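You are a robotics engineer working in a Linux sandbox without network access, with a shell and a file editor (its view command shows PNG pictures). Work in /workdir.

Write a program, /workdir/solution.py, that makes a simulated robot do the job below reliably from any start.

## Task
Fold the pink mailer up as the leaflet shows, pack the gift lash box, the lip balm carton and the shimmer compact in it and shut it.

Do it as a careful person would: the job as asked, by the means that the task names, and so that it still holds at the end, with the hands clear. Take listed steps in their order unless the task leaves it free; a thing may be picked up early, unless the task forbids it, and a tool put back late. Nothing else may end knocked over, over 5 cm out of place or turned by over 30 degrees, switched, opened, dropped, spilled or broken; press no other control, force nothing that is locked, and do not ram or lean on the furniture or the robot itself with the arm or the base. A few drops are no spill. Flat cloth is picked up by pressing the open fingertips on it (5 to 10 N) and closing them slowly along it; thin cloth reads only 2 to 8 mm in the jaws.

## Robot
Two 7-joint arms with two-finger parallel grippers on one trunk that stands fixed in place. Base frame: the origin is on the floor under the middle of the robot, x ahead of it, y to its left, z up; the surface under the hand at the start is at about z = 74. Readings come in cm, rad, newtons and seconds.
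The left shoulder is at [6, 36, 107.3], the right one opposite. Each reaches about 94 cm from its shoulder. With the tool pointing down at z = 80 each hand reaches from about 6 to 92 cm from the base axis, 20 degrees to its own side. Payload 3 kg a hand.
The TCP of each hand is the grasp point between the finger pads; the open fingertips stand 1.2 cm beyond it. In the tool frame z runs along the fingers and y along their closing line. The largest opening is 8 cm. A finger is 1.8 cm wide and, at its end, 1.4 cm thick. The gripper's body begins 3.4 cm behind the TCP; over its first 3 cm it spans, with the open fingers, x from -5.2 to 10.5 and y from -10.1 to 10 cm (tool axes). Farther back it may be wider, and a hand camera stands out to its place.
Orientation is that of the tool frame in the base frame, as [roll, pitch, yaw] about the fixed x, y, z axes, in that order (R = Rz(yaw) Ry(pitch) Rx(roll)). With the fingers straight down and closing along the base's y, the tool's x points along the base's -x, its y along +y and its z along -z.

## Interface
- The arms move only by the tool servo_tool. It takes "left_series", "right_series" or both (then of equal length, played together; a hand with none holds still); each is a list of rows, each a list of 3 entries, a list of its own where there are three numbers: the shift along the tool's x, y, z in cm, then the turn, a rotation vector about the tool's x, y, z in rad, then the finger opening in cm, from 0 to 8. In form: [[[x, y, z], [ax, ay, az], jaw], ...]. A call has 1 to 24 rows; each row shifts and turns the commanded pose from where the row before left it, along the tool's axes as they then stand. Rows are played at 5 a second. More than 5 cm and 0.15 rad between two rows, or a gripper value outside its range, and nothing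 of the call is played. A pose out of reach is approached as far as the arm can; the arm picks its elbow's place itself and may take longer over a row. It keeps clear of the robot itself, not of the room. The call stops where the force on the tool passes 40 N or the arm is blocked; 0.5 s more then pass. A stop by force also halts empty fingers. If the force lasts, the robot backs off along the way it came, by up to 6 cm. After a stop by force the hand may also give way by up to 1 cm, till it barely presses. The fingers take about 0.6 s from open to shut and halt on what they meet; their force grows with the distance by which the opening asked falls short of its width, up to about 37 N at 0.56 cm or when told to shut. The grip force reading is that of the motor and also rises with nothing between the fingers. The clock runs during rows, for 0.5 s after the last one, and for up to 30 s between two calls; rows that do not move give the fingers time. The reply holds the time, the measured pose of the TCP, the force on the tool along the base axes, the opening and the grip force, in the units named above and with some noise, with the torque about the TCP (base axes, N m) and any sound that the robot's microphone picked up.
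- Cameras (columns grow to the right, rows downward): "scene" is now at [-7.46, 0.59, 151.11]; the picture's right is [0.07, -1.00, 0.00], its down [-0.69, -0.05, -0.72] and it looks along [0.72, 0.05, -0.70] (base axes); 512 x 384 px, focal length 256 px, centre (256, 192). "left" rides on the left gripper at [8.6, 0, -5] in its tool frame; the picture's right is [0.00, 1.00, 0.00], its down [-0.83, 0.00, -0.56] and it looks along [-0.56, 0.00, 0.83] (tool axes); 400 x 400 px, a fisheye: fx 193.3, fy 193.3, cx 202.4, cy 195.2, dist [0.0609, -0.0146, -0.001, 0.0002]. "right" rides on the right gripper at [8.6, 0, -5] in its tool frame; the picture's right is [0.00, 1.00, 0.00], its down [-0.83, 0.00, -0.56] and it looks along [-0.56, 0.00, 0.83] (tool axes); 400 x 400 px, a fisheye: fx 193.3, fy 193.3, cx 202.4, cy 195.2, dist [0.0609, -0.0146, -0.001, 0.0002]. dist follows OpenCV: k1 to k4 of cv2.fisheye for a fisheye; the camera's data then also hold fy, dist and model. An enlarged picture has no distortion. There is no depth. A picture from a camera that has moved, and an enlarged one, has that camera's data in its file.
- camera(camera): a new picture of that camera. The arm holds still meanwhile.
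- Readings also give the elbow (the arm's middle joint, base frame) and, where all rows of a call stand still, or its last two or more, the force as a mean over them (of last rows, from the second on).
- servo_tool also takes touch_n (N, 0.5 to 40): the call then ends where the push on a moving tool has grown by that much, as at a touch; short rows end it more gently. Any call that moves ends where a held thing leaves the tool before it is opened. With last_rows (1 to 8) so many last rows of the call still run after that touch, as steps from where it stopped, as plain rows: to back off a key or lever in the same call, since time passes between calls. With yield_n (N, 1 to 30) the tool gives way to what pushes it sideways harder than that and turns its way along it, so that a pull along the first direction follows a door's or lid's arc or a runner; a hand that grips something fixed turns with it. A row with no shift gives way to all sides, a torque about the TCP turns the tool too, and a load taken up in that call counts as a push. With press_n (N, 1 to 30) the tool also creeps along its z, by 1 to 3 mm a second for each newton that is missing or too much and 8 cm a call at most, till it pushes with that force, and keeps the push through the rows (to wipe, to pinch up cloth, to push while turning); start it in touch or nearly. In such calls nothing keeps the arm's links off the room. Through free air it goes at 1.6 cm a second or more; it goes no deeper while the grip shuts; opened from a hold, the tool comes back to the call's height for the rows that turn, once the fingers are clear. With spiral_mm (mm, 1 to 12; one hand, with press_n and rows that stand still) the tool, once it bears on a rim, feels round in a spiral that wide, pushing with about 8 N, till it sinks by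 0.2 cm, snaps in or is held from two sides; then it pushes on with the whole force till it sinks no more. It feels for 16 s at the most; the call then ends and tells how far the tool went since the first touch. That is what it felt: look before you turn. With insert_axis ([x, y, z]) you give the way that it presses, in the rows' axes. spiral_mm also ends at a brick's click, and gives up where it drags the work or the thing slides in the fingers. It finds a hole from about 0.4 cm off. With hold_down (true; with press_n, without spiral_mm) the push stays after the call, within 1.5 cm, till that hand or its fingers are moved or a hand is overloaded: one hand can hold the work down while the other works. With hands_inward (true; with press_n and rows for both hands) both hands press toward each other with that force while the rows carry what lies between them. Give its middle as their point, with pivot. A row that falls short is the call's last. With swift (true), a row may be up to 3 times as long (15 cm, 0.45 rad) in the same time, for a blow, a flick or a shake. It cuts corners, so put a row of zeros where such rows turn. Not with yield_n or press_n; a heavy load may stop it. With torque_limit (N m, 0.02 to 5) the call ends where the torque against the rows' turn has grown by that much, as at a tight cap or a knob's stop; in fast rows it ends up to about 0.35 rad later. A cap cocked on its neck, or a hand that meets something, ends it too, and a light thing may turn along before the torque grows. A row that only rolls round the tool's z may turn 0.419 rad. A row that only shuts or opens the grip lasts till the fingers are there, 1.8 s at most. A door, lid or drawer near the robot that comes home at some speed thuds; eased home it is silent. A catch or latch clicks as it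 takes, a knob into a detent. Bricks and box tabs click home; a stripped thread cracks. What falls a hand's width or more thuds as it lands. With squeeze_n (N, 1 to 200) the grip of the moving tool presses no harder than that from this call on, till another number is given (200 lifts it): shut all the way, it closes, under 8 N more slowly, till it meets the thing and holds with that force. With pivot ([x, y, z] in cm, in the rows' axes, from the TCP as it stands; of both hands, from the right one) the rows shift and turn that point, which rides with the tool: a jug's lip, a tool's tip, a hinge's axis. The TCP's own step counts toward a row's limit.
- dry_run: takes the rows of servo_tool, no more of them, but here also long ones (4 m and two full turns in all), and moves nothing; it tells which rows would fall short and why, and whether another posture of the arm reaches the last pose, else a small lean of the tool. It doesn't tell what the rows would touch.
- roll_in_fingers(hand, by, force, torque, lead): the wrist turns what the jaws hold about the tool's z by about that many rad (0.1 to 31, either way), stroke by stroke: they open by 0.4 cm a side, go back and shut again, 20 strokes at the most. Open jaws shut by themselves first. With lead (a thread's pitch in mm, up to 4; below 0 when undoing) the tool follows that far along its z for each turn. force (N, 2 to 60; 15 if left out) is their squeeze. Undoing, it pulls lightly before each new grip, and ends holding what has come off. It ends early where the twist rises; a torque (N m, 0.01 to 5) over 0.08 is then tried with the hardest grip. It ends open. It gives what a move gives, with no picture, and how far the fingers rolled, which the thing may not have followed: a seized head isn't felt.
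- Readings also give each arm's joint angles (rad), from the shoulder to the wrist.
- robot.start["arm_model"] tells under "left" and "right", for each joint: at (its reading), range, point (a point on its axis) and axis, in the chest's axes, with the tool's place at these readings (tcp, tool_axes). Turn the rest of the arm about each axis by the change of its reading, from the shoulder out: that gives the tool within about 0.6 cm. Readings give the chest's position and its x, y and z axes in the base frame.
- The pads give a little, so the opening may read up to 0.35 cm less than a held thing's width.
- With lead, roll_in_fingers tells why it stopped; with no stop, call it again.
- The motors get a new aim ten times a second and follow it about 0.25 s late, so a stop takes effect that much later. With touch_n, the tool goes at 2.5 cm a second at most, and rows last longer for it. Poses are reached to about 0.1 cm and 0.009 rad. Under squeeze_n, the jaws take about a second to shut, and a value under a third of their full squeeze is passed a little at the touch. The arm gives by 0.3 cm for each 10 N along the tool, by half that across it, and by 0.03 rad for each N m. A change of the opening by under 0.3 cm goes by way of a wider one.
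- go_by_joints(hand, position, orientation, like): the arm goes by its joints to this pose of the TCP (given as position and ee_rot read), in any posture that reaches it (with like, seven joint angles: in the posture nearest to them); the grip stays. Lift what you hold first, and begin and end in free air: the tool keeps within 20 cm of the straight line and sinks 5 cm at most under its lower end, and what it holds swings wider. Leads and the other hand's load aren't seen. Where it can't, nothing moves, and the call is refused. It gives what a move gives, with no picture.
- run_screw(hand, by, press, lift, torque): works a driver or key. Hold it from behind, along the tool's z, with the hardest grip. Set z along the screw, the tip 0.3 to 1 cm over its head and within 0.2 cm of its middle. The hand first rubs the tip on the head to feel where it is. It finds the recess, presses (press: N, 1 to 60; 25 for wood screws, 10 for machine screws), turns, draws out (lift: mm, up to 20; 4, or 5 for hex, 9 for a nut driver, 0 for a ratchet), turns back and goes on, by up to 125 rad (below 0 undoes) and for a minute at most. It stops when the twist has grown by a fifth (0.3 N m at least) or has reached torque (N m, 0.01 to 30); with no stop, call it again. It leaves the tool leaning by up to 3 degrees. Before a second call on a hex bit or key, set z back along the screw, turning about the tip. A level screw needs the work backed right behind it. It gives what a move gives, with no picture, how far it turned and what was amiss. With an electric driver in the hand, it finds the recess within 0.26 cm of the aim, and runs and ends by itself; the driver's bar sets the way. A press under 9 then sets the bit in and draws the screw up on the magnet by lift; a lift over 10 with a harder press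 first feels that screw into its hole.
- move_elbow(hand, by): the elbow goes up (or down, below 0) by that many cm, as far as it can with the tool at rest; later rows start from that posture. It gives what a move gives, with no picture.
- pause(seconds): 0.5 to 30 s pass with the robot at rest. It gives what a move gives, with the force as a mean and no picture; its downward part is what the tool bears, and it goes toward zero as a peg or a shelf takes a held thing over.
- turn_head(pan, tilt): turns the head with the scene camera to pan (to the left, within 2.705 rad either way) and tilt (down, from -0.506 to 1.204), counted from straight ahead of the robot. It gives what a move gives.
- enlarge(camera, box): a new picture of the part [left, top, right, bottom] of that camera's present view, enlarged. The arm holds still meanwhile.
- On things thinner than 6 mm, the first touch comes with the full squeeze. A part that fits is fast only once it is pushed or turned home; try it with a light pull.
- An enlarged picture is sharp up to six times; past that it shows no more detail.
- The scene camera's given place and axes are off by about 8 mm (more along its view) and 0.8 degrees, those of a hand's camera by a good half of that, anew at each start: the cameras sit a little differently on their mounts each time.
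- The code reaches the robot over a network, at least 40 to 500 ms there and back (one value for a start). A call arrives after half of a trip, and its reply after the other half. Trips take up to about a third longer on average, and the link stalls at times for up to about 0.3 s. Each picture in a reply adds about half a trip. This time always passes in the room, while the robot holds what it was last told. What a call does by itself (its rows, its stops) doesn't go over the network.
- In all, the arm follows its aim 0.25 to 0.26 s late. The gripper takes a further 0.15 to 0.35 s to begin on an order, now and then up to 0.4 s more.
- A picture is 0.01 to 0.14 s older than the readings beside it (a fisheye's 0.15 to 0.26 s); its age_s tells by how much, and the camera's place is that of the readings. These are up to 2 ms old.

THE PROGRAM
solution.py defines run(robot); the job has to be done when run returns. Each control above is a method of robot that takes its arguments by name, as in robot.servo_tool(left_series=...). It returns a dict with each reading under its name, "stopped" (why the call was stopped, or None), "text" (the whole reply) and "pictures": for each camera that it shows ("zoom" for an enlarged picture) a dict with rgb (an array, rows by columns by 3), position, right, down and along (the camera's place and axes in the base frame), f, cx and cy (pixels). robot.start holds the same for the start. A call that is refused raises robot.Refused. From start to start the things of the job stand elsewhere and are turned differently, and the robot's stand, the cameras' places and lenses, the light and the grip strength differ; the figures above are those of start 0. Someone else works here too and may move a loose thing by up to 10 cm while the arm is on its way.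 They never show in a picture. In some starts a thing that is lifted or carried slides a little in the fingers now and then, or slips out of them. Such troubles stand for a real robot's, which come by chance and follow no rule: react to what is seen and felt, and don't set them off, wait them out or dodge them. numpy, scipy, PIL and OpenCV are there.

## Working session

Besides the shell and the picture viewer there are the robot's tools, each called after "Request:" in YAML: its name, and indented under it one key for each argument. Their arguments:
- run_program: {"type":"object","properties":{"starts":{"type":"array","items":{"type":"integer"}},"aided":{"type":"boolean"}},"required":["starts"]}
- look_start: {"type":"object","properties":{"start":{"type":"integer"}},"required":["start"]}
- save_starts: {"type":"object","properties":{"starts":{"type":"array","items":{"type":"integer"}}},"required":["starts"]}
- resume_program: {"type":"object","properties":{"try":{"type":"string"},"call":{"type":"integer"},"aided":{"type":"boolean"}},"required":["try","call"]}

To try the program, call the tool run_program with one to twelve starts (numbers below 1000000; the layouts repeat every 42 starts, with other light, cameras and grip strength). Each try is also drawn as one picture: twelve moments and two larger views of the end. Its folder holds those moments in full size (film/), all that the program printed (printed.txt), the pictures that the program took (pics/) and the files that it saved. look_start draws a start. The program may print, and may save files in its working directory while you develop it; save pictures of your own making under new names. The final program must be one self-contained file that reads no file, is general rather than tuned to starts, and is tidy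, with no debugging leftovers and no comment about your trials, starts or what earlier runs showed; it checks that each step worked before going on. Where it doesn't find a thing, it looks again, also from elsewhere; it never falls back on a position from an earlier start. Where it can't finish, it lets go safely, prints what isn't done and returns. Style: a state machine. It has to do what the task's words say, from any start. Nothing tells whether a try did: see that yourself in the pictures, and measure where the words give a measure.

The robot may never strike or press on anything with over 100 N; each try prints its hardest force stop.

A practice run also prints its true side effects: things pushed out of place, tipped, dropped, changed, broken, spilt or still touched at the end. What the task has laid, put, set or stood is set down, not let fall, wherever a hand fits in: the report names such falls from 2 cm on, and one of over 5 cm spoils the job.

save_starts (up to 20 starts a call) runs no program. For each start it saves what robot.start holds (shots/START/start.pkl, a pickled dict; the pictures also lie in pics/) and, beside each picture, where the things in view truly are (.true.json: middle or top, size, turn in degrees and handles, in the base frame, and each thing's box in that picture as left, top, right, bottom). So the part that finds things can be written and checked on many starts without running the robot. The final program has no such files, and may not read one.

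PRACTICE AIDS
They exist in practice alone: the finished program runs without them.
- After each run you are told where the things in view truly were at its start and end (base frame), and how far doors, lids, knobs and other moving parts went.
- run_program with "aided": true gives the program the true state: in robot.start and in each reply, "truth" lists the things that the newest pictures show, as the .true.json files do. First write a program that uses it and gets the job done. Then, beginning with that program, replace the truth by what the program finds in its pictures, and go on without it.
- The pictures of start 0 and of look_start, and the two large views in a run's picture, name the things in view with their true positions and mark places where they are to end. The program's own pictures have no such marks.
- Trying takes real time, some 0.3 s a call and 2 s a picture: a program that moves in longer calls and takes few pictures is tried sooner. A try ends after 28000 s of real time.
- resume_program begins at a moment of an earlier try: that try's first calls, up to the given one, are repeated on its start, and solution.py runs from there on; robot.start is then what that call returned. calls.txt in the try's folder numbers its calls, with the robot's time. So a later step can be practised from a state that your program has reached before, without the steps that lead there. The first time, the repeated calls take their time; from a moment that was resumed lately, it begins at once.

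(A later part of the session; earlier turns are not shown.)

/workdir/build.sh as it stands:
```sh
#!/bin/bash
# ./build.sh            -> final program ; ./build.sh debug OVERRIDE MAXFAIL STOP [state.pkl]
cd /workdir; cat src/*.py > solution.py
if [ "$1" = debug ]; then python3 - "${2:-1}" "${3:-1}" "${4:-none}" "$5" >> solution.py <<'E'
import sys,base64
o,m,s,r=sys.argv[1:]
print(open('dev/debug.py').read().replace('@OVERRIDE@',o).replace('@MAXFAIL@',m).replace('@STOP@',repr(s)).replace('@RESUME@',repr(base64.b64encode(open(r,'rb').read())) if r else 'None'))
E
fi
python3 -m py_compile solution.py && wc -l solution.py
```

```bash
cd /workdir && cat src/a_base.py src/d_arms.py
```

```text
"""Folds a roll-end mailer from its flat blank, packs three gifts in it and shuts it.

Lengths are in cm and angles in degrees. The mailer's own frame has its origin under the middle of
the floor panel, X along the long side, Y toward the lid and Z up. A side is +1 (the mailer's right,
worked by the right hand) or -1 (its left, worked by the left hand).
"""
import contextlib
import enum
import itertools
import re

import cv2
import numpy as np
from scipy.ndimage import map_coordinates
from scipy.optimize import least_squares
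from scipy.spatial.transform import Rotation

TABLE = 74.0
CARD = 0.28
HAND = {1: 'right', -1: 'left'}
SHOULDER = {side: np.array([6.0, -36.0 * side, 107.3]) for side in HAND}
UP = np.array([0.0, 0.0, 1.0])
FINGERS_DOWN = np.diag([-1.0, 1.0, -1.0])


class Trouble(Exception):
    """A step did not go as it should."""


class Stopped(Trouble):
    """A move ended early because a hand met something."""


# ---------------------------------------------------------------- geometry

def vec(*values):
    return np.array(values, float)


def cos(angle):
    return np.cos(np.radians(angle))


def sin(angle):
    return np.sin(np.radians(angle))


def wrap(angle, period=360):
    return (angle + period / 2) % period - period / 2


def ramp(x, xs, ys):
    return float(np.interp(x, xs, ys))


def unit(v):
    return v / np.maximum(np.linalg.norm(v, axis=-1, keepdims=True), 1e-9)


def turn(axis, angle):
    """Rotation matrix about a unit axis."""
    x, y, z = axis
    cross = np.array([[0, -z, y], [z, 0, -x], [-y, x, 0]], float)
    return np.eye(3) + sin(angle) * cross + (1 - cos(angle)) * cross @ cross


def turn_by(rotation_vector):
    return turn(unit(rotation_vector), np.linalg.norm(rotation_vector))


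def bearing(side, point):
    """Direction in which a point lies from a shoulder."""
    offset = point[:2] - SHOULDER[side][:2]
    return np.degrees(np.arctan2(offset[1], offset[0]))


class Frame:
    """An upright frame on the table."""

    def __init__(self, x, y, yaw):
        self.x, self.y, self.yaw = float(x), float(y), float(yaw)
        self.origin = vec(x, y, TABLE)
        self.axes = turn(UP, yaw)

    def point(self, x, y, z):
        return self.origin + self.axes @ vec(x, y, z)

    def along(self, x, y, z):
        return self.axes @ vec(x, y, z)

    def to_base(self, points):
        return points @ self.axes.T + self.origin

    def to_local(self, points):
        return (points - self.origin) @ self.axes

    def moved(self, x, y, yaw=0):
        return Frame(*self.point(x, y, 0)[:2], self.yaw + yaw)

    def toward(self, other, part):
        return Frame(*(self.origin + (other.origin - self.origin) * part)[:2],
                     self.yaw + wrap(other.yaw - self.yaw) * part)

    def gap(self, other, radius=12):
        """How far points within the radius lie apart between the two frames."""
        return np.linalg.norm(other.origin - self.origin) + radius * abs(np.radians(wrap(other.yaw - self.yaw)))


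# ---------------------------------------------------------------- the mailer's shape

class Panel:
    """A convex piece of card, given by its outline in the flat blank and by the crease it hangs on."""

    def __init__(self, parent, pivot, axis, outline):
        self.parent, self.pivot, self.axis = parent, vec(*pivot, CARD / 2), vec(*axis, 0)
        self.outline = np.array(outline, float)
        ends = np.roll(self.outline, -1, axis=0)
        self.normals = unit((ends - self.outline)[:, ::-1] * (1, -1))
        self.normals *= np.sign(((self.outline - self.outline.mean(0)) * self.normals).sum(1))[:, None]
        self.limits = (self.outline * self.normals).sum(1)
        rim, outward = [], []
        for start, end, normal in zip(self.outline, ends, self.normals):
            count = max(1, round(np.linalg.norm(end - start) / 0.6))
            rim += [start + (end - start) * (k + 0.5) / count for k in range(count)]
            outward += [normal] * count
        self.rim = np.c_[rim, np.full(len(rim), CARD / 2)]
        self.outward = np.c_[outward, np.zeros(len(rim))]
        self.cut = None

    def covers(self, points, margin=0.0):
        return (points[:, :2] @ self.normals.T <= self.limits + margin).all(1)


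def rectangle(x0, x1, y0, y1):
    return [(x0, y0), (x1, y0), (x1, y1), (x0, y1)]


def make_panels():
    tuck = [(8.75, 25.16), (8.75, 28.8), (8.42, 29.8), (7.72, 30.52), (6.7, 30.85)]
    ear = [(10, 6.7), (10, 12.5), (13.6, 12.25), (16, 10.9), (16, 7.05), (15.6, 6.7)]
    wing = [(9.22, 12.9), (11, 13.55), (12.3, 14.75), (13.5, 16.3), (14.6, 18.3), (14.6, 22.62), (9.22, 24.53)]
    panels = {
        'floor': Panel(None, (0, 0), (1, 0), rectangle(-10.33, 10.33, -6.4, 6.4)),
        'front': Panel('floor', (0, -6.4), (-1, 0), rectangle(-10, 10, -12.7, -6.4)),
        'back': Panel('floor', (0, 6.4), (1, 0), rectangle(-10, 10, 6.4, 12.7)),
        'lid': Panel('back', (0, 12.7), (1, 0), rectangle(-9.22, 9.22, 12.7, 25.16)),
        'tuck': Panel('lid', (0, 25.16), (1, 0), tuck + [(-x, y) for x, y in tuck[::-1]]),
    }
    for side, hand in HAND.items():
        for name, parent, hinge, outline in (
                ('front ear', 'front', 10, [(x, -y) for x, y in ear]),
                ('back ear', 'back', 10, ear),
                ('outer', 'floor', 10.33, rectangle(10.33, 16.63, -6.55, 6.55)),
                ('ridge', f'{hand} outer', 16.63, rectangle(16.63, 17.31, -6.2, 6.2)),
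                ('inner', f'{hand} ridge', 17.31, [(17.31, -6.13), (23.44, -5.83), (23.44, 5.83), (17.31, 6.13)]),
                ('wing', 'lid', 9.22, wing)):
            panels[f'{hand} {name}'] = Panel(parent, (side * hinge, 0), (0, -side),
                                             [(side * x, y) for x, y in outline])
    for name, panel in panels.items():
        x, y = abs(panel.rim[:, 0]), panel.rim[:, 1]
        notch, tabs = np.hypot(x, y + 12.7) < 1.5, (x > 23.3) & (abs(abs(y) - 3.3) < 1.4)
        plain = ~notch & ~tabs & ((abs(y) > 7.1) | ('ear' not in name))
        panel.rim, panel.outward = panel.rim[plain], panel.outward[plain]
        beyond = panel.rim + 0.08 * panel.outward
        panel.cut = ~np.any([other.covers(beyond) for other in panels.values() if other is not panel], axis=0)
    return panels


PANELS = make_panels()


class Mailer:
    """Where the mailer stands and how far each crease is folded."""

    def __init__(self, frame, folds=None):
        self.frame, self.folds = frame, dict.fromkeys(PANELS, 0.0) | (folds or {})

    def but(self, folds=None, frame=None):
        return Mailer(frame or self.frame, self.folds | (folds or {}))

    def placements(self):
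        """For each panel, the rotation and shift from the flat blank to the base frame."""
        placed = {None: (self.frame.axes, self.frame.origin)}
        for name, panel in PANELS.items():
            rotation, shift = placed[panel.parent]
            if self.folds[name]:
                fold = turn(panel.axis, self.folds[name])
                rotation, shift = rotation @ fold, rotation @ (panel.pivot - fold @ panel.pivot) + shift
            placed[name] = rotation, shift
        del placed[None]
        return placed

    def standing(self):
        """In its own frame, those of its corners that a hand over the table would strike."""
        corners = self.frame.to_local(np.vstack(self.outlines()))
        return corners[corners[:, 2] > 4] * (1, 1, 0)

    def outlines(self):
        return [np.c_[PANELS[name].outline, np.zeros(len(PANELS[name].outline))] @ rotation.T + shift
                for name, (rotation, shift) in self.placements().items()]


def family(name):
    """A panel and all that hang on it."""
    return [name] + [member for child, panel in PANELS.items() if panel.parent == name for member in family(child)]


# ---------------------------------------------------------------- the arms

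class Pose:
    """A hand's grasp point, tool axes and opening."""

    BODY = np.array([(0, y, -6.8, 3.6) for y in (-7.5, -3.7, 0, 3.7, 7.5)] + [(0, 0, z, 5.3) for z in (-14, -21, -28)]
                    + [(-3.6, 0, z, 2.1) for z in (-6.3, -9, -11.5)] + [(5.5, 0, -5.2, 2), (8.8, 0, -5, 2.2)])

    def __init__(self, position, axes, jaw):
        self.position, self.axes, self.jaw = np.asarray(position, float), axes, float(jaw)

    @classmethod
    def by_tip(cls, point, axes, jaw=0.0, x=0.0, y=0.0):
        """The pose that has the point (x, y) of the fingertips' plane at this place."""
        return cls(point - axes @ vec(x, y, 1.2), axes, jaw)

    @classmethod
    def from_parts(cls, parts, jaw):
        return cls(parts[:3], turn_by(parts[3:6]) @ turn(UP, parts[6]) @ FINGERS_DOWN, jaw)

    def parts(self, side):
        """Place, lean and heading; the heading is counted so that the last joint stays in its range."""
        axis = np.cross(self.axes[:, 2], UP)
        lean = unit(axis) * np.degrees(np.arctan2(np.linalg.norm(axis), -self.axes[2, 2]))
        level = turn_by(-lean) @ self.axes @ FINGERS_DOWN
        middle = bearing(side, self.wrist()) + side * ramp(np.linalg.norm(lean), (40, 55), (30, 0))
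        return np.r_[self.position, lean, middle + wrap(np.degrees(np.arctan2(level[1, 0], level[0, 0])) - middle)]

    def tip(self, x=0.0, y=0.0):
        return self.position + self.axes @ vec(x, y, 1.2)

    def wrist(self):
        return self.position - 20.7 * self.axes[:, 2]

    def stretch(self, side):
        return np.linalg.norm(self.wrist() - SHOULDER[side])

    def shifted(self, offset):
        return Pose(self.position + offset, self.axes, self.jaw)

    def raised(self, height):
        return self.shifted(height * UP)

    def backed(self, distance):
        return self.shifted(-distance * self.axes[:, 2])

    def opened(self, jaw):
        return Pose(self.position, self.axes, jaw)

    def turned(self, point, axis, angle):
        rotation = turn(axis, angle)
        return Pose(point + rotation @ (self.position - point), rotation @ self.axes, self.jaw)

    def carried(self, start, end):
        """The pose that is to the second frame what this one is to the first."""
        return Pose(end.to_base(start.to_local(self.position)), end.axes @ start.axes.T @ self.axes, self.jaw)

    def balls(self):
        """The hand's shape, as centres and radii."""
        fingers = [(0, way * (self.jaw / 2 + out), z, radius)
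                   for way in (-1, 1) for out, z, radius in ((0.7, 0.2, 1.1), (1.3, -2, 1.6))]
        balls = np.vstack([self.BODY, fingers])
        return np.c_[balls[:, :3] @ self.axes.T + self.position, balls[:, 3]]


class Arms:
    """Both arms, moved through poses; keeps the newest readings and the pose that each hand was last sent to."""

    def __init__(self, robot):
        self.robot, self.readings, self.clicked = robot, robot.start, False
        self.aims = {side: self.pose(side).opened(min(8, self.width(side))) for side in HAND}

    def call(self, control, **arguments):
        reply = getattr(self.robot, control)(**arguments)
        if 'left_position' in reply:
            self.readings = reply
        self.clicked |= any('click' in line for line in reply['text'].splitlines() if line.startswith('heard'))
        return reply

    def read(self, side, name):
        return np.array(self.readings[f'{HAND[side]}_{name}'], float)

    def pose(self, side):
        return Pose(self.read(side, 'position'), Rotation.from_euler('xyz', self.read(side, 'ee_rot')).as_matrix(),
                    self.width(side))

    def width(self, side):
        return float(self.read(side, 'width'))

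    def force(self, side):
        return self.read(side, 'contact_force')

    def balls(self):
        """The shape of both hands and forearms."""
        forearms = [np.linspace([*self.pose(side).backed(28).position, 7], [*self.read(side, 'elbow'), 8], 6)
                    for side in HAND]
        return np.vstack(forearms + [self.pose(side).balls() for side in HAND])

    def wait(self, seconds):
        self.call('pause', seconds=seconds)

    def go(self, side, *poses, **options):
        self.move({side: poses}, **options)

    def grip(self, side, jaw, **options):
        self.go(side, self.aims[side].opened(jaw), **options)

    def move(self, paths, step=3.0, **options):
        """Takes the hands through their poses, in time with each other."""
        series = self.in_steps(paths, step)
        while any(series.values()):
            done = self.play({side: poses[:24] for side, poses in series.items()}, options)
            series = self.in_steps({side: poses[done:] for side, poses in series.items()}, step)
        for side, (*_, goal) in paths.items():
            if self.adrift(side, 0.35):
                self.play({side: [self.aims[side]] * 2}, {})
            miss = np.linalg.norm(self.pose(side).position - goal.position)
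            if self.adrift(side, 0.35):
                self.aims[side] = self.pose(side).opened(goal.jaw)
            if miss > 2.5:
                raise Trouble(f'the {HAND[side]} hand fell {miss:.0f} cm short')

    def in_steps(self, paths, step):
        """The paths from the hands' aims on, with poses put in so that no row shifts farther than the step."""
        series, last = {side: [] for side in paths}, self.aims
        for poses in zip(*paths.values()):
            goals = dict(zip(paths, poses))
            ends = {side: (last[side].parts(side), goals[side].parts(side)) for side in paths}
            size = max(max(np.linalg.norm(end[:3] - start[:3]) / step, np.linalg.norm(end[3:] - start[3:]) / 6.3)
                       for start, end in ends.values())
            for side, (start, end) in ends.items():
                series[side] += [Pose.from_parts(parts, goals[side].jaw)
                                 for parts in np.linspace(start, end, max(1, int(np.ceil(size - 1e-6))) + 1)[1:]]
            last = goals
        return series

    def adrift(self, side, distance):
        """Whether the hand is this far from its aim though nothing pushes it."""
        return (np.linalg.norm(self.pose(side).position - self.aims[side].position) > distance
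                and np.linalg.norm(self.force(side)) < 2.8)

    def play(self, series, options):
        """Sends one call's rows; gives the number of them that ran."""
        rows = {f'{HAND[side]}_series': [
            [((end.position - start.position) @ start.axes).tolist(),
             Rotation.from_matrix(start.axes.T @ end.axes).as_rotvec().tolist(), end.jaw]
            for start, end in zip([self.aims[side], *poses], poses)] for side, poses in series.items()}
        stopped = self.call('servo_tool', **rows, **options)['stopped']
        wanted = self.aims | {side: poses[-1] for side, poses in series.items()}
        self.aims = {side: self.pose(side).opened(aim.jaw) if stopped else aim for side, aim in wanted.items()}
        if not stopped:
            return 24
        if 'left the tool' not in stopped:
            raise Stopped(stopped)
        for side in HAND.keys() - series.keys():
            self.go(side, wanted[side])
        row = re.search(r'row (\d+)', stopped)
        return min(max(1, int(row[1]) - 1), 24) if row else 24

    def feel(self, side, pose, step=0.15):
        """Goes slowly to the pose, or only as far as the first touch."""
        with contextlib.suppress(Stopped):
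            self.go(side, pose, step=step, touch_n=5)

    def bear(self, side, push, pull=0.0, twist=None):
        """Adjusts a hand that rests on something till it presses down this hard, and pulls and twists it as asked."""
        outward = turn(UP, bearing(side, self.aims[side].position))[:, 0]
        for _ in range(6):
            excess = self.force(side) - push * UP + pull
            spin = 0 if twist is None else np.clip(self.read(side, 'ft_torque')[2] + twist, -0.4, 0.4)
            if abs(excess[2]) < 3 and np.hypot(*excess[:2]) < (4 if twist is None else 1.8) and abs(spin) < 0.1:
                return
            change = np.clip(excess / (40, 40, 22), -0.6, 0.5)
            aim = self.aims[side].shifted(change + 0.3 * change[2] * outward)
            self.go(side, aim.turned(aim.tip(), UP, 2 * spin), step=0.25)
        if self.force(side)[2] < push / 2:
            raise Trouble(f'the {HAND[side]} hand finds nothing to press on')

    def rest_on(self, side, pose, push):
        """Lowers the fingertips onto the card at this pose and presses."""
        self.go(side, pose.raised(0.8))
        self.go(side, pose.raised(-0.3), step=0.25)
        self.bear(side, push)

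    def lift_off(self, side):
        """Takes the load off a hand that presses on something, without dragging that along, and raises it a little."""
        unloaded = self.pose(side).opened(self.aims[side].jaw)
        self.go(side, unloaded, unloaded.raised(0.7), step=0.4)

    def set_elbow(self, side, swing=0):
        """Gives an upright hand's arm its plain posture, or one with the elbow swung outward."""
        aim = self.aims[side]
        facing = side * np.radians(bearing(side, aim.position))
        like = (vec(facing, 0.1, 0, 2.4, 0, 0.65, facing - side * np.radians(aim.parts(side)[6]))
                + swing / 50 * vec(1.3, -0.95, -1.35, 0.25, -1.05, 0.4, 0.72))
        if abs(self.read(side, 'joint angles') - like)[[0, 2, 4]].max() > 0.27:
            self.call('go_by_joints', hand=HAND[side], position=aim.position.tolist(), like=like.tolist(),
                      orientation=Rotation.from_matrix(aim.axes).as_euler('xyz').tolist())
```

```bash
cd /workdir && cat src/b_vision.py src/f_plan.py
```

```text
# ---------------------------------------------------------------- seeing

MOUNT_DOUBT = {'scene': vec(1.2, 1.2, 1.8, 1, 1, 1), 'left': np.full(6, 0.6), 'right': np.full(6, 0.6)}


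class View:
    """A picture, with colours taken relative to the table and its camera's mounting error allowed for."""

    def __init__(self, picture, camera, mounts, arms):
        self.picture, self.camera, self.mounts = picture, camera, mounts
        self.arms = arms[np.linalg.norm(arms[:, :3] - picture['position'], axis=1) > 4]
        self.given_axes = np.array([picture[key] for key in ('right', 'down', 'along')], float)
        self.rgb = self.balanced(np.asarray(picture['rgb'], np.float32))
        red, green, blue = cv2.split(cv2.GaussianBlur(self.rgb, (0, 0), 0.6))
        excess = red - green
        self.pink = np.maximum(excess - np.maximum(abs(blue - green - 0.15 * excess) - 0.3 * excess - 3, 0), 0)
        self.is_pink = np.clip(self.pink / (red + green + 20) * 20 - 0.6, 0, 1)

    @staticmethod
    def balanced(rgb):
        pixels = cv2.blur(rgb, (5, 5))[::4, ::4].reshape(-1, 3)
        pixels = pixels[pixels[:, 1] > 0.6 * np.percentile(pixels[:, 1], 85)]
        redness = pixels[:, 0] / (pixels[:, 1] + 1)
        low, high = np.percentile(redness, (10, 35))
        grey = np.median(pixels[(redness >= low) & (redness <= high)], axis=0)
        return rgb * (grey[1] / (grey + 1e-3))

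    def pose(self, mounts=None):
        error = (mounts or self.mounts)[self.camera]
        return self.picture['position'] + error[:3] @ self.given_axes, turn_by(error[3:]) @ self.given_axes

    def project(self, points, mounts=None):
        eye, axes = self.pose(mounts)
        local, data = (points - eye) @ axes.T, self.picture
        if data.get('model') == 'fisheye':
            angle = np.arctan2(np.hypot(local[..., 0], local[..., 1]), local[..., 2])
            radius = angle * np.polyval([*data['dist'][::-1], 1], np.minimum(angle, 1.6) ** 2)
            flat = unit(local[..., :2]) * radius[..., None]
        else:
            flat = local[..., :2] / np.maximum(local[..., 2:], 1e-3)
        return flat * (data['f'], data.get('fy', data['f'])) + (data['cx'] - 0.5, data['cy'] - 0.5)

    def shows(self, pixels):
        return ((pixels > 3) & (pixels < np.array(self.pink.shape[::-1]) - 4)).all(-1)

    def behind_arms(self, points):
        eye = self.pose()[0]
        lines, centres = points - eye, self.arms[:, :3] - eye
        part = np.clip(lines @ centres.T / (lines ** 2).sum(1)[:, None], 0, 1)
        return (np.linalg.norm(part[..., None] * lines[:, None] - centres, axis=2) < self.arms[:, 3] + 0.3).any(1)

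    @staticmethod
    def sample(image, pixels):
        return map_coordinates(image, [pixels[..., 1], pixels[..., 0]], order=1, mode='constant')

    def from_above(self, image, centre, half, height, step):
        """The picture laid on a level plane; gives the new picture and the place of each of its pixels."""
        x, y = np.meshgrid(*[np.arange(c - h, c + h, step) for c, h in zip(centre, half)], indexing='ij')
        places = np.dstack([x, y, np.full_like(x, height)])
        pixels = self.project(places).astype(np.float32)
        return cv2.remap(image, pixels[..., 0], pixels[..., 1], cv2.INTER_LINEAR), places


class Edges:
    """Points on the mailer's outlines at which a view should show the pink end, or a cut edge as a line across it."""

    def __init__(self, mailer, view, panels=None, clear=0.4):
        eye, placed = view.pose()[0], mailer.placements()
        parts = []
        for name in panels or PANELS:
            panel, (rotation, shift) = PANELS[name], placed[name]
            sight = unit((eye - shift) @ rotation - panel.rim)
            parts.append((np.full(len(sight), name, object), panel.rim, panel.rim @ rotation.T + shift,
                          panel.outward @ rotation.T, np.tile(rotation[:, 2], (len(sight), 1)), sight[:, 2],
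                          panel.cut & ((sight * panel.outward).sum(1) > 0.5)))
        names, flat, points, outward, face, facing, cut_shows = [np.concatenate(column) for column in zip(*parts)]
        lift = np.sign(facing)[:, None] * CARD / 2
        hidden = self.first_hit(placed, eye, points + lift * face - 0.1 * outward, names) < 0.995
        free = np.isinf(self.first_hit(placed, eye, points + clear * (outward - 0.5 * np.sign(lift) * face), names))
        keep = ~hidden & np.where(free, abs(facing) > 0.12, cut_shows)
        flat, points = flat + lift * free[:, None] * UP, points + lift * free[:, None] * face
        pixels = view.project(points)
        normal = unit(view.project(points + 0.1 * np.cross(outward, face)) - pixels)[:, ::-1] * (1, -1)
        normal *= np.where(((view.project(points + 0.1 * outward) - pixels) * normal).sum(1) < 0, -1, 1)[:, None]
        keep &= view.shows(pixels) & ~view.behind_arms(points)
        self.view, self.names, self.flat, self.free = view, names[keep], flat[keep], free[keep]
        self.points, self.outward, self.pixels, self.normal = points[keep], outward[keep], pixels[keep], normal[keep]
        self.scale = view.picture['f'] / np.linalg.norm(self.points - eye, axis=1)

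    @staticmethod
    def first_hit(placed, eye, targets, own):
        """Where each sight line first meets another panel, as a part of the way to its target."""
        first = np.full(len(targets), np.inf)
        for name, (rotation, shift) in placed.items():
            start, line = (eye - shift) @ rotation, (targets - eye) @ rotation
            part = (CARD / 2 - start[2]) / np.where(abs(line[:, 2]) < 1e-6, 1e-6, line[:, 2])
            hit = PANELS[name].covers(start + part[:, None] * line, 0.05) & (part > 0) & (own != name)
            first = np.where(hit, np.minimum(first, part), first)
        return first

    def points_of(self, mailer):
        points = np.zeros_like(self.flat)
        for name, (rotation, shift) in mailer.placements().items():
            chosen = self.names == name
            points[chosen] = self.flat[chosen] @ rotation.T + shift
        return points

    def match(self, reach):
        """For each point, the offset in pixels to the best fall or dip of the pink within reach, and its clarity."""
        spans = np.maximum(reach * self.scale, 2.0)
        steps = np.arange(-np.ceil(spans.max(initial=2)) - 1, np.ceil(spans.max(initial=2)) + 1.1, 0.5)

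        def profile(shift):
            return self.view.sample(self.view.pink,
                                    self.pixels[:, None] + (steps + shift[:, None])[..., None] * self.normal[:, None])

        flank = np.where(self.free, 1.5, 3 + 0.15 * self.scale)
        inside, outside, free = profile(-flank), profile(flank), self.free[:, None]
        level = np.where(free, inside, np.minimum(inside, outside))
        fall = level - np.where(free, outside, profile(0 * flank))
        clarity = fall / (level + 6) * np.where(free, 1, 2)
        merit = np.where(abs(steps) <= spans[:, None], fall * np.maximum(clarity, 0), 0)
        best = (merit * (1 - 0.4 * (steps / spans[:, None]) ** 2)).argmax(1).clip(1, len(steps) - 2)
        rows = np.arange(len(best))
        before, peak, after = (fall[rows, best + k] for k in (-1, 0, 1))
        fine = np.clip((after - before) / np.maximum(2 * (2 * peak - before - after), 1e-3), -1, 1)
        return steps[best] + 0.5 * fine, np.where(peak > 6, np.clip(clarity[rows, best] * 3 - 0.75, 0, 1), 0)

    def support(self, reach=0.15):
        """How many of the points lie on a pink edge."""
        offset, clarity = self.match(reach)
        return (clarity * np.exp(-0.5 * (offset / np.maximum(reach * self.scale, 1.5)) ** 2)).sum()


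def place_mailer(mailer, view, reach, yaw_reach):
    """The place near the mailer's at which its outline best encloses the view's pink."""
    edges = Edges(mailer, view, clear=1.2)
    every = max(1, edges.free.sum() // 90)
    points, outward = edges.points[edges.free][::every], edges.outward[edges.free][::every]
    if len(points) < 10:
        return mailer
    probes = mailer.frame.to_local(np.array([points - outward, points + 1.2 * outward]))
    grid = np.arange(-reach, reach + 0.1, 1.0)
    shifts = np.array([(x, y, 0) for x in grid for y in grid])
    best = -np.inf, mailer.frame
    for yaw in mailer.frame.yaw + np.arange(-yaw_reach, yaw_reach + 0.1, 3):
        turned = Frame(mailer.frame.x, mailer.frame.y, yaw).to_base(probes)
        seen = view.sample(view.is_pink, view.project(turned + shifts[:, None, None])).mean(2)
        scores = seen[:, 0] - seen[:, 1]
        if scores.max() > best[0]:
            best = scores.max(), Frame(*(mailer.frame.origin + shifts[scores.argmax()])[:2], wrap(yaw))
    return mailer.but(frame=best[1])


def fit_mailer(mailer, views, folds=(), cameras=(), reaches=(1.5, 0.8, 0.4, 0.25), panels=None):
    """Fits the mailer's place, the named folds and the named cameras' mounting errors to the views' edges."""
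    mounts = views[0].mounts
    start = np.r_[mailer.frame.x, mailer.frame.y, mailer.frame.yaw, [mailer.folds[name] for name in folds],
                  np.zeros(6 * len(cameras))]
    doubt = np.concatenate([vec(5, 5, 15), np.full(len(folds), 6.0)] + [MOUNT_DOUBT[name] for name in cameras])

    def unpack(values):
        errors = values[3 + len(folds):].reshape(-1, 6)
        return (mailer.but(dict(zip(folds, values[3:])), Frame(*values[:3])), mounts | dict(zip(cameras, errors)))

    values = np.concatenate([start[:3 + len(folds)]] + [mounts[name] for name in cameras])
    for reach in reaches:
        all_edges = [Edges(unpack(values)[0], view, panels) for view in views]
        offsets, clarity = map(np.concatenate, zip(*[edges.match(reach) for edges in all_edges]))
        width = np.concatenate([np.maximum(0.3 * reach * edges.scale, 0.4) for edges in all_edges])

        def misses(trial):
            shape, errors = unpack(trial)
            return np.concatenate([((edges.view.project(edges.points_of(shape), errors) - edges.pixels)
                                    * edges.normal).sum(1) for edges in all_edges]) - offsets

        miss = misses(values)
        slopes = np.transpose([(misses(values + 0.01 * step) - miss) / 0.01 for step in np.eye(len(values))])
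        change = np.zeros(len(values))
        for spread in (4, 2, 1, 1, 1):
            weights = clarity / (width ** 2 + ((miss + slopes @ change) / spread) ** 2)
            change = np.linalg.solve((slopes.T * weights) @ slopes + np.diag(doubt ** -2.0),
                                     (start - values) / doubt ** 2 - (slopes.T * weights) @ miss)
        values = values + change
        mounts.update(unpack(values)[1])
    return unpack(values)[0]


def agreement(mailer, views, panels=None):
    """The part of the expected edges that the views bear out."""
    all_edges = [Edges(mailer, view, panels) for view in views]
    return sum(edges.support(0.25) for edges in all_edges) / max(sum(len(edges.flat) for edges in all_edges), 8)


def missing_pink(mailer, view, panels):
    """At how many points a little inside these panels' outlines the view shows no pink, unless it is edge-on."""
    eye, placed, points = view.pose()[0], mailer.placements(), []
    for name in panels:
        panel, (rotation, shift) = PANELS[name], placed[name]
        inside = panel.rim - panel.outward
        facing = abs(unit((eye - shift) @ rotation - inside)[:, 2]) > 0.2
        points.append(inside[facing & panel.covers(inside, -0.9)] @ rotation.T + shift)
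    points = np.vstack(points)
    pixels, near_pink = view.project(points), cv2.dilate(view.is_pink, np.ones((7, 7), np.uint8))
    return (view.shows(pixels) & ~view.behind_arms(points) & (view.sample(near_pink, pixels) < 0.3)).sum()


def likeliest(mailer, views, choices):
    """The mailer with that one of the sets of folds which the views bear out best."""
    panels = list(dict.fromkeys(member for name in choices[0] for member in family(name)))

    def score(folds):
        all_edges = [Edges(mailer.but(folds), view, panels) for view in views]
        return (sum(edges.support(0.35) - 0.3 * len(edges.flat) for edges in all_edges)
                - 0.5 * missing_pink(mailer.but(folds), views[0], panels))

    return mailer.but(max(choices, key=score))


def search_mailer(view, folds=None, yaws=range(0, 360, 30)):
    """The rough place of a mailer with these folds and about one of these yaws, wherever on the table it is."""
    pink, places = view.from_above(view.is_pink, (62, 10), (42, 62), TABLE, 1.0)
    centre = places.reshape(-1, 3)[cv2.blur(pink, (25, 25)).argmax()]
    guesses = [place_mailer(Mailer(Frame(*centre[:2], yaw).moved(0, -4), folds), view, 10 if folds else 7, 15)
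               for yaw in yaws]
    guesses = [fit_mailer(guess, [view], reaches=(2.5, 1.5, 0.8)) for guess in guesses]
    return max(guesses, key=lambda guess: Edges(guess, view).support(0.5))


class Eyes:
    """The three cameras, and their mounting errors as far as these are known."""

    def __init__(self, arms):
        self.arms, self.overview = arms, None
        self.mounts = {camera: np.zeros(6) for camera in MOUNT_DOUBT}

    def view(self, camera):
        return View(self.arms.call('camera', camera=camera)['pictures'][camera], camera, self.mounts, self.arms.balls())

    def turn_head(self, pan, tilt):
        self.arms.call('turn_head', pan=pan, tilt=tilt)
        self.overview = self.view('scene')

    def zoom(self, point, half):
        """An enlarged picture from the head, reaching this far to both sides of the point."""
        eye, axes = self.overview.pose()
        size = vec(*self.overview.pink.shape[::-1])
        reach = np.minimum(self.overview.picture['f'] * half / ((point - eye) @ axes[2]) * vec(1, 0.75), size / 2)
        middle = np.clip(self.overview.project(point), reach, size - reach)
        reply = self.arms.call('enlarge', camera='scene', box=[*(middle - reach).tolist(), *(middle + reach).tolist()])
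        return View(reply['pictures']['zoom'], 'scene', self.mounts, self.arms.balls())

    def over_table(self):
        return self.zoom(vec(62, 5, TABLE), 62)

    def over_gifts(self):
        return self.zoom(vec(58, -22, TABLE), 42)

    def round_mailer(self, mailer):
        """A view of the mailer from each camera, the head's first."""
        corners = np.vstack(mailer.outlines())
        middle = (corners.min(0) + corners.max(0)) / 2
        half = np.linalg.norm(corners - middle, axis=1).max() + 7
        return [self.zoom(middle, half)] + [self.view(hand) for hand in HAND.values()]

    def calibrate(self, mailer, hand_views, head_view):
        """Finds the cameras' mounting errors from several views of the flat blank; gives the blank's place."""
        mailer = fit_mailer(place_mailer(mailer, hand_views[0], 8, 12), hand_views[:1])
        mailer = fit_mailer(mailer, hand_views, cameras=('left', 'right'), reaches=(2, 1.2, 0.7, 0.4, 0.25, 0.25))
        seen = fit_mailer(place_mailer(mailer, head_view, 5, 6), [head_view])
        self.mounts['scene'][:3] += head_view.given_axes @ (mailer.frame.origin - seen.frame.origin)
        return fit_mailer(mailer, hand_views + [head_view], cameras=tuple(MOUNT_DOUBT),
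                          reaches=(1.5, 0.8, 0.4, 0.25, 0.25))


def follow_mailer(mailer, views, doubts, loose, cameras=()):
    """The mailer as the views show it. Each doubt lists sets of folds to choose among; loose folds are refined."""
    unsure = {member for choices in doubts for name in choices[0] for member in family(name)}
    sure = [name for name in PANELS if name not in unsure]
    best = -1.0, mailer
    for reach, yaw_reach in ((0, 0), (4, 12), (12, 36)):
        trial = place_mailer(mailer, views[0], reach, yaw_reach) if reach else mailer
        trial = fit_mailer(trial, views, reaches=(1.5, 0.8, 0.5), panels=sure)
        for choices in doubts:
            trial = likeliest(trial, views, choices)
        trial = fit_mailer(trial, views, loose, cameras, reaches=(0.8, 0.5, 0.3, 0.25))
        best = max(best, (agreement(trial, views), trial), key=lambda pair: pair[0])
        if best[0] > 0.5:
            break
    return best[1]

# ---------------------------------------------------------------- finding room on the table

STRETCH = 75.5
HAND_ROOM = 13.5
SHOULDER_ROOM = 20.5


def crowding(corners, frame, gifts):
    """By how much these corners of the frame are too close for a hand to take the gifts away to the right."""
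    offsets = [frame.to_local(gift.origin) - corners for gift in gifts]
    gaps = [np.hypot(np.maximum(offset[:, 0], 0), offset[:, 1]).min() for offset in offsets]
    return HAND_ROOM - min(gaps + [HAND_ROOM])


class Footprint:
    """The room that the mailer and the hands at work on it take up, wherever on the table it is put."""

    CELL, HALF = 0.5, 80

    def __init__(self, frame, outlines, poses, table):
        self.obstacles, self.gaps = table.obstacles(), {}
        self.wrists = frame.to_local(np.array([(pose.wrist(), pose.backed(27).position) for _, pose in poses]))
        self.shoulders = np.array([(SHOULDER[side], SHOULDER[-side]) for side, _ in poses])
        balls = np.vstack([pose.balls() for _, pose in poses])
        for height in self.obstacles:
            taken, top = np.zeros([round(2 * self.HALF / self.CELL)] * 2, np.uint8), TABLE + height + 0.5
            for outline in outlines:
                if outline[:, 2].min() < top:
                    cv2.fillConvexPoly(taken, self.cells(frame.to_local(outline)), 1)
            for ball in balls[balls[:, 2] - balls[:, 3] < top]:
                radius = np.sqrt(ball[3] ** 2 - max(ball[2] - top, 0) ** 2)
                cv2.circle(taken, self.cells(frame.to_local(ball[:3])).tolist(), round(radius / self.CELL), 1, -1)
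            outside, inside = (cv2.distanceTransform(area, cv2.DIST_L2, 3) for area in (1 - taken, taken))
            self.gaps[height] = self.CELL * (outside - inside) + (0.9 if height < TALL else 0)

    def cells(self, points):
        return np.int32(np.clip(points[..., :2] + self.HALF, 0, 2 * self.HALF - 1) / self.CELL + 0.5)

    def clearance(self, frame):
        cells = {height: self.cells(frame.to_local(points)) for height, points in self.obstacles.items()}
        return min(self.gaps[height][at[:, 1], at[:, 0]].min(initial=50) for height, at in cells.items())

    def strain(self, frame):
        """Zero where the work has room, is within reach and keeps each wrist off the other arm's shoulder."""
        own, other = np.linalg.norm(frame.to_base(self.wrists) - self.shoulders, axis=2).T
        return sum(max(excess, 0) ** 2 for excess in (
            2.5 - self.clearance(frame), own.max() - STRETCH, SHOULDER_ROOM - other.min()))


def choose_place(mailer, poses, wish, table, gifts=()):
    """Where the mailer should stand, square to the robot and near the wished place, for work with these poses."""
    footprint, corners = Footprint(mailer.frame, mailer.outlines(), poses, table), mailer.standing()

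    def cost(frame):
        return (2 * (footprint.strain(frame) + crowding(corners, frame, gifts) ** 2)
                + 5 * max(table.edge + 9 - frame.x, 0) ** 2
                + 0.1 * (frame.x - wish[0]) ** 2 + 0.02 * (frame.y - wish[1]) ** 2 + 0.06 * wrap(frame.yaw + 90) ** 2)

    best = min((Frame(x, y, yaw) for x in range(40, 62) for y in range(8, 44) for yaw in (-98, -90, -82)), key=cost)
    return mailer.frame if cost(mailer.frame) < cost(best) + 1.2 else best


def plan_route(mailer, side, grasp, goal, table):
    """Frames through which one hand drags the mailer to its goal, round whatever stands on the table."""
    start = mailer.frame
    footprint = Footprint(start, mailer.outlines(), [(side, grasp)], table)

    def route(via, spacing):
        return [first.toward(second, part) for first, second in ((start, via), (via, goal))
                for part in np.linspace(0, 1, int(first.gap(second, 20) / spacing) + 2)[1:]]

    def cost(via):
        frames = route(via, 4.0)
        return 0.05 * (start.gap(via) + via.gap(goal)) + np.max(
            [footprint.strain(frame) + max(table.edge + 7.5 - frame.x, 0) ** 2 for frame in frames]) + sum(
            max(1 - footprint.clearance(frame), 0) for frame in frames)

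    middle = start.toward(goal, 0.5)
    vias = [Frame(middle.x + x, middle.y + y, start.toward(goal, part).yaw)
            for x in range(-12, 13, 4) for y in range(-12, 13, 4) for part in (0, 0.5, 1)]
    return route(min(vias, key=cost), 2.0)


def choose_x(frame, work, wish, table):
    """Where along the front wall, with no finger in its notch, there is most room for the poses work(x)."""
    return min((-6, -4.4, 0, 4.4, 6),
               key=lambda x: Footprint(frame, [], work(x), table).strain(frame) + 0.02 * (x - wish) ** 2)


def push_for_fingers(gift, table):
    """How far a gift has to be pushed along its length for the fingers to fit between it and its neighbours."""
    frame = table.gifts[gift]

    def room(pose):
        tips = [pose.tip(x, way * (pose.jaw / 2 + y)) for x in (-0.9, 0.9) for y in (0, 1.6) for way in (-1, 1)]
        return min([other.distance(place, np.array(tips)) for other, place in table.gifts.items() if other is not gift]
                   + [1])

    def cost(push):
        return abs(push) - 10 * (room(grasp.shifted(frame.along(0, push, 0))) + room(behind_gift(gift, frame, push)))

    grasp = round_gift(gift, frame, 0)
    return 0 if room(grasp) > 0.2 else min(np.arange(-7.25, 7.3, 0.5), key=cost)


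def free_spot(table):
    """A place on the bare table, to the right of where the mailer is packed, with room for a gift."""
    taken = np.vstack(list(table.obstacles().values()))
    return min((vec(x, y, TABLE) for x in np.arange(max(42, table.edge + 8), 66, 2) for y in range(-40, 5, 2)),
               key=lambda spot: abs(spot[1] + 12) + 0.1 * abs(spot[0] - 52)
               + 10 * max(7 - np.linalg.norm(taken - spot, axis=1).min(), 0))


def front_wall_work(frame, side, x):
    return [(side, at_edge(frame, x, 1, 7, 0)), (side, at_edge(frame, x, -1, 6, 0.6, 6, -5, 16)),
            (side, at_edge(frame, x, -1, 0, 4.85)), (-side, on_floor(frame, -side, -0.4 * x))]


def pinch_work(frame, side, x, angle):
    return [(side, round_front(frame, side, x, angle).backed(distance)) for distance in (0, 5)]


def back_wall_work(frame):
    return [(-1, under_wing(frame, 18, 1.2, 45)), (-1, under_wing(frame, 13, 1.2, 45)), (-1, behind_wing(frame, 32)),
            (-1, behind_wing(frame, 150)), (1, amid_floor(frame)), (1, on_right_flap(frame)),
            (1, on_back(frame, 158)), *pinch_work(frame, 1, 3, 58)]


def ear_work(frame, side):
    return [(-side, round_front(frame, -side, -6 * side, HELD))] + [(side, pose) for pose in (
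        [on_front_ear(frame, side, angle) for angle in (-14, 30, 72, 158)]
        + [behind_back_ear(frame, side, 80, angle) for angle in (-60, -30, 0, 38, 72)]
        + [behind_back_ear(frame, side, 90, -60).shifted(frame.along(6 * side, 0, 3))]
        + [on_back_ear(frame, side, 90, 149)])]


def side_work(frame, side):
    return [(-side, round_front(frame, -side, -6 * side, HELD)), (side, under_flap(frame, side, 26.5, 1.6)),
            (side, under_flap(frame, side, 21.8, 1.6)), (side, round_ridge(frame, side, 1, 2))] + [
        (side, on_flap(frame, side, angle, 8)) for angle in (14, 25, 40)]


def lid_work(frame):
    return [(1, over_slot(frame, -5, 2.2)), (1, round_front(frame, 1, 5, HELD)), (1, on_ridge(frame, 1, -0.5)),
            (1, round_wing(frame, 1, 0, 19, 3, 4)), (-1, on_tuck(frame, -4, 30, 0, 0))]
```

```bash
cd /workdir && sed -n 1,140p src/e_poses.py
```

```text
# ---------------------------------------------------------------- where the hands go

HELD = 88
RIDGE = 6.56


def leaning(frame, camera, right=0.0, back=0.0):
    """Tool axes with the camera's side turned this way in the frame and the wrist leaning right and back."""
    return turn_by(frame.along(-back, right, 0)) @ turn(UP, frame.yaw + camera + 180) @ FINGERS_DOWN


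def from_side(frame, side, lean, forward=0.0):
    """Tool axes with the fingers pointing in from one side, the camera on top and the wrist swung forward."""
    return turn(UP, -side * forward) @ leaning(frame, 90 + 90 * side, right=side * lean)


def against(point, normal, axes, jaw=0.0, finger=None):
    """Fingertips pushing along the normal on the card through this point; only one, if a direction names it."""
    local = normal @ axes
    corner = vec(0.87, 1.4 if finger is None else 0.7, 0) * np.clip(local * (8, 3, 0), -1, 1)
    across = 0 if finger is None else np.sign(axes[:, 1] @ finger) * (jaw / 2 + 0.7)
    return Pose.by_tip(point - normal * (CARD / 2 + local @ corner), axes, jaw, y=across)


def aside(side):
    return Pose(vec(38, -51 * side, 103), FINGERS_DOWN, 8)


def lookout(frame, side):
    """Beside the mailer and clear of it, with the hand's camera on it."""
    square = Frame(frame.x, frame.y, -90)
    return Pose.by_tip(square.point(25 * side, -5, 16), leaning(square, 30 * side - 90), 8)


def on_floor(frame, side, x):
    """This hand holding the floor down, its wrist leaning toward the lid and toward its own side."""
    swing = -side * np.clip(60 + side * wrap(frame.yaw + 90), 0, 40)
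    axes = leaning(frame.moved(0, 0, swing), 90, back=35)
    return Pose.by_tip(frame.point(x, 3 - abs(swing) / 50, CARD + 0.5), axes, 8)


def at_edge(frame, x, finger, out, up, roll=0.0, swing=0.0, pry=0.0):
    """Open jaws at the front wall's edge, one finger's corner this far out from the crease and up from the table."""
    axes = turn(frame.along(1, 0, 0), pry) @ turn(UP, swing) @ leaning(frame, -90, right=-roll)
    return Pose.by_tip(frame.point(x + 2.4 * finger, -6.4 - out, up), axes, 2, -0.87, -2.4 * finger)


def round_front(frame, side, x, angle, jaw=0.0):
    """Jaws round the front wall, which stands at this angle."""
    return Pose.by_tip(frame.point(x, -6.4 - 3.6 * cos(angle), CARD / 2 + 3.6 * sin(angle)),
                       leaning(frame, 90 - 90 * side, back=angle - 90), jaw)


def under_wing(frame, x, z, lean):
    return Pose.by_tip(frame.point(-x, 20.2, z), from_side(frame, -1, lean))


def behind_wing(frame, angle, radius=13.8):
    """The left fingers swinging the lid, and with it the back wall, by the left wing."""
    thickness = 0.87 * abs(cos(angle)) + 1.4 * abs(sin(angle)) + CARD / 2
    tip = frame.point(-11.5, 6.4 + radius * cos(angle) + thickness * sin(angle),
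                      CARD / 2 + radius * sin(angle) - thickness * cos(angle))
    return Pose.by_tip(tip, from_side(frame, -1, ramp(angle, (90, 140), (86, 76)),
                                      -18 * sin(angle) * ramp(angle, (35, 70), (0, 1))))


def amid_floor(frame):
    return Pose.by_tip(frame.point(1, -0.5, 1.2), leaning(frame, -90), 8)


def on_right_flap(frame):
    return Pose.by_tip(frame.point(20.5, 0, CARD + 0.12), leaning(frame, 0, right=8), 8)


def on_back(frame, angle):
    """The right fingertips pressing the back wall over toward the floor."""
    return against(frame.point(3, 6.4 + 5.7 * cos(angle), CARD / 2 + 5.7 * sin(angle)),
                   frame.along(0, -sin(angle), cos(angle)), leaning(frame, 90), 8)


def on_ear(frame, side, end, wall, angle, axes, height, radius, **jaws):
    """Pushing the ear of the front wall (end -1) or the back wall (end +1) inward."""
    up, inward = frame.along(0, end * cos(wall), sin(wall)), frame.along(0, -end * sin(wall), cos(wall))
    outward = frame.along(side, 0, 0)
    point = frame.point(10 * side, 6.4 * end, CARD / 2) + height * up
    return against(point + radius * (outward * cos(angle) + inward * sin(angle)),
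                   inward * cos(angle) - outward * sin(angle), axes, **jaws)


def on_front_ear(frame, side, angle):
    return on_ear(frame, side, -1, HELD, angle, from_side(frame, side, 70), 4.4, ramp(angle, (30, 130), (4.2, 3.3)),
                  jaw=8, finger=frame.along(0, 1, 0))


def behind_back_ear(frame, side, wall, angle):
    """Level fingers that pass under the wing and bring the back ear forward."""
    behind = min(angle, 0)
    return on_ear(frame, side, 1, wall, max(angle, 0), from_side(frame, side, 75), 4.4, 4.6).shifted(
        5.9 * frame.along(side * (cos(behind) - 1), -sin(behind), 0))


def on_back_ear(frame, side, wall, angle):
    axes = leaning(frame, -90, right=side * ramp(angle, (90, 140), (12, 20)), back=-28)
    return on_ear(frame, side, 1, wall, angle, axes, ramp(angle, (90, 130), (4.0, 4.6)),
                  ramp(angle, (30, 110), (4.4, 3.5)), jaw=8, finger=frame.along(-side, 0, 0))


def inner_wall_point(outer, top, radius):
    """Out from the side's crease and up, a point of the inner wall; top is the fold of both creases at the ridge."""
    way = vec(cos(outer + top), sin(outer + top))
    ridge = 6.3 * vec(cos(outer), sin(outer)) + 0.68 * vec(cos(outer + top / 2), sin(outer + top / 2))
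    return ridge + radius * way + CARD / 2 * vec(way[1], 1 - way[0])


def under_flap(frame, side, x, z):
    return Pose.by_tip(frame.point(side * x, -3.5, z), from_side(frame, side, 55))


def on_flap(frame, side, outer, top):
    out, up = inner_wall_point(outer, top, 4.0)
    normal = frame.along(-side * sin(outer + top), 0, cos(outer + top))
    return against(frame.point(side * (10.33 + out), -3.5, up) + CARD / 2 * normal, normal,
                   from_side(frame, side, ramp(outer, (12, 35, 70), (55, 72, 78)), ramp(outer, (30, 80), (0, 15))))


def astride(frame, side, outer, top, radius, lean, gap=None):
    """One finger on the inner wall; with a gap, the other one stands that far outside the upright outer wall."""
    out, up = (inner_wall_point(outer, top, radius)
               + vec(sin(outer + top), -cos(outer + top)) * 1.4 * max(0, sin(outer + top + lean)))
    jaw = 5.6 if gap is None else (CARD / 2 + gap - out) / cos(lean)
    return Pose.by_tip(frame.point(side * (10.33 + out), -1, up), leaning(frame, -90, right=side * lean), jaw,
                       y=side * jaw / 2)


def round_ridge(frame, side, width, z, jaw=None):
    """Upright jaws round both walls of a side, centred for walls this wide."""
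    return Pose.by_tip(frame.point(side * (10.47 - max(width, 0.96) / 2), -1, z), leaning(frame, -90),
                       width if jaw is None else jaw)
```

```bash
cd /workdir && ./build.sh && cp solution.py dev/final_071.py && grep -c "truth\|pickle\|open(" solution.py; md5sum solution.py
```

```text
1900 solution.py
2
0e81536ea1f0bd778c3073c510da27dd  solution.py
```

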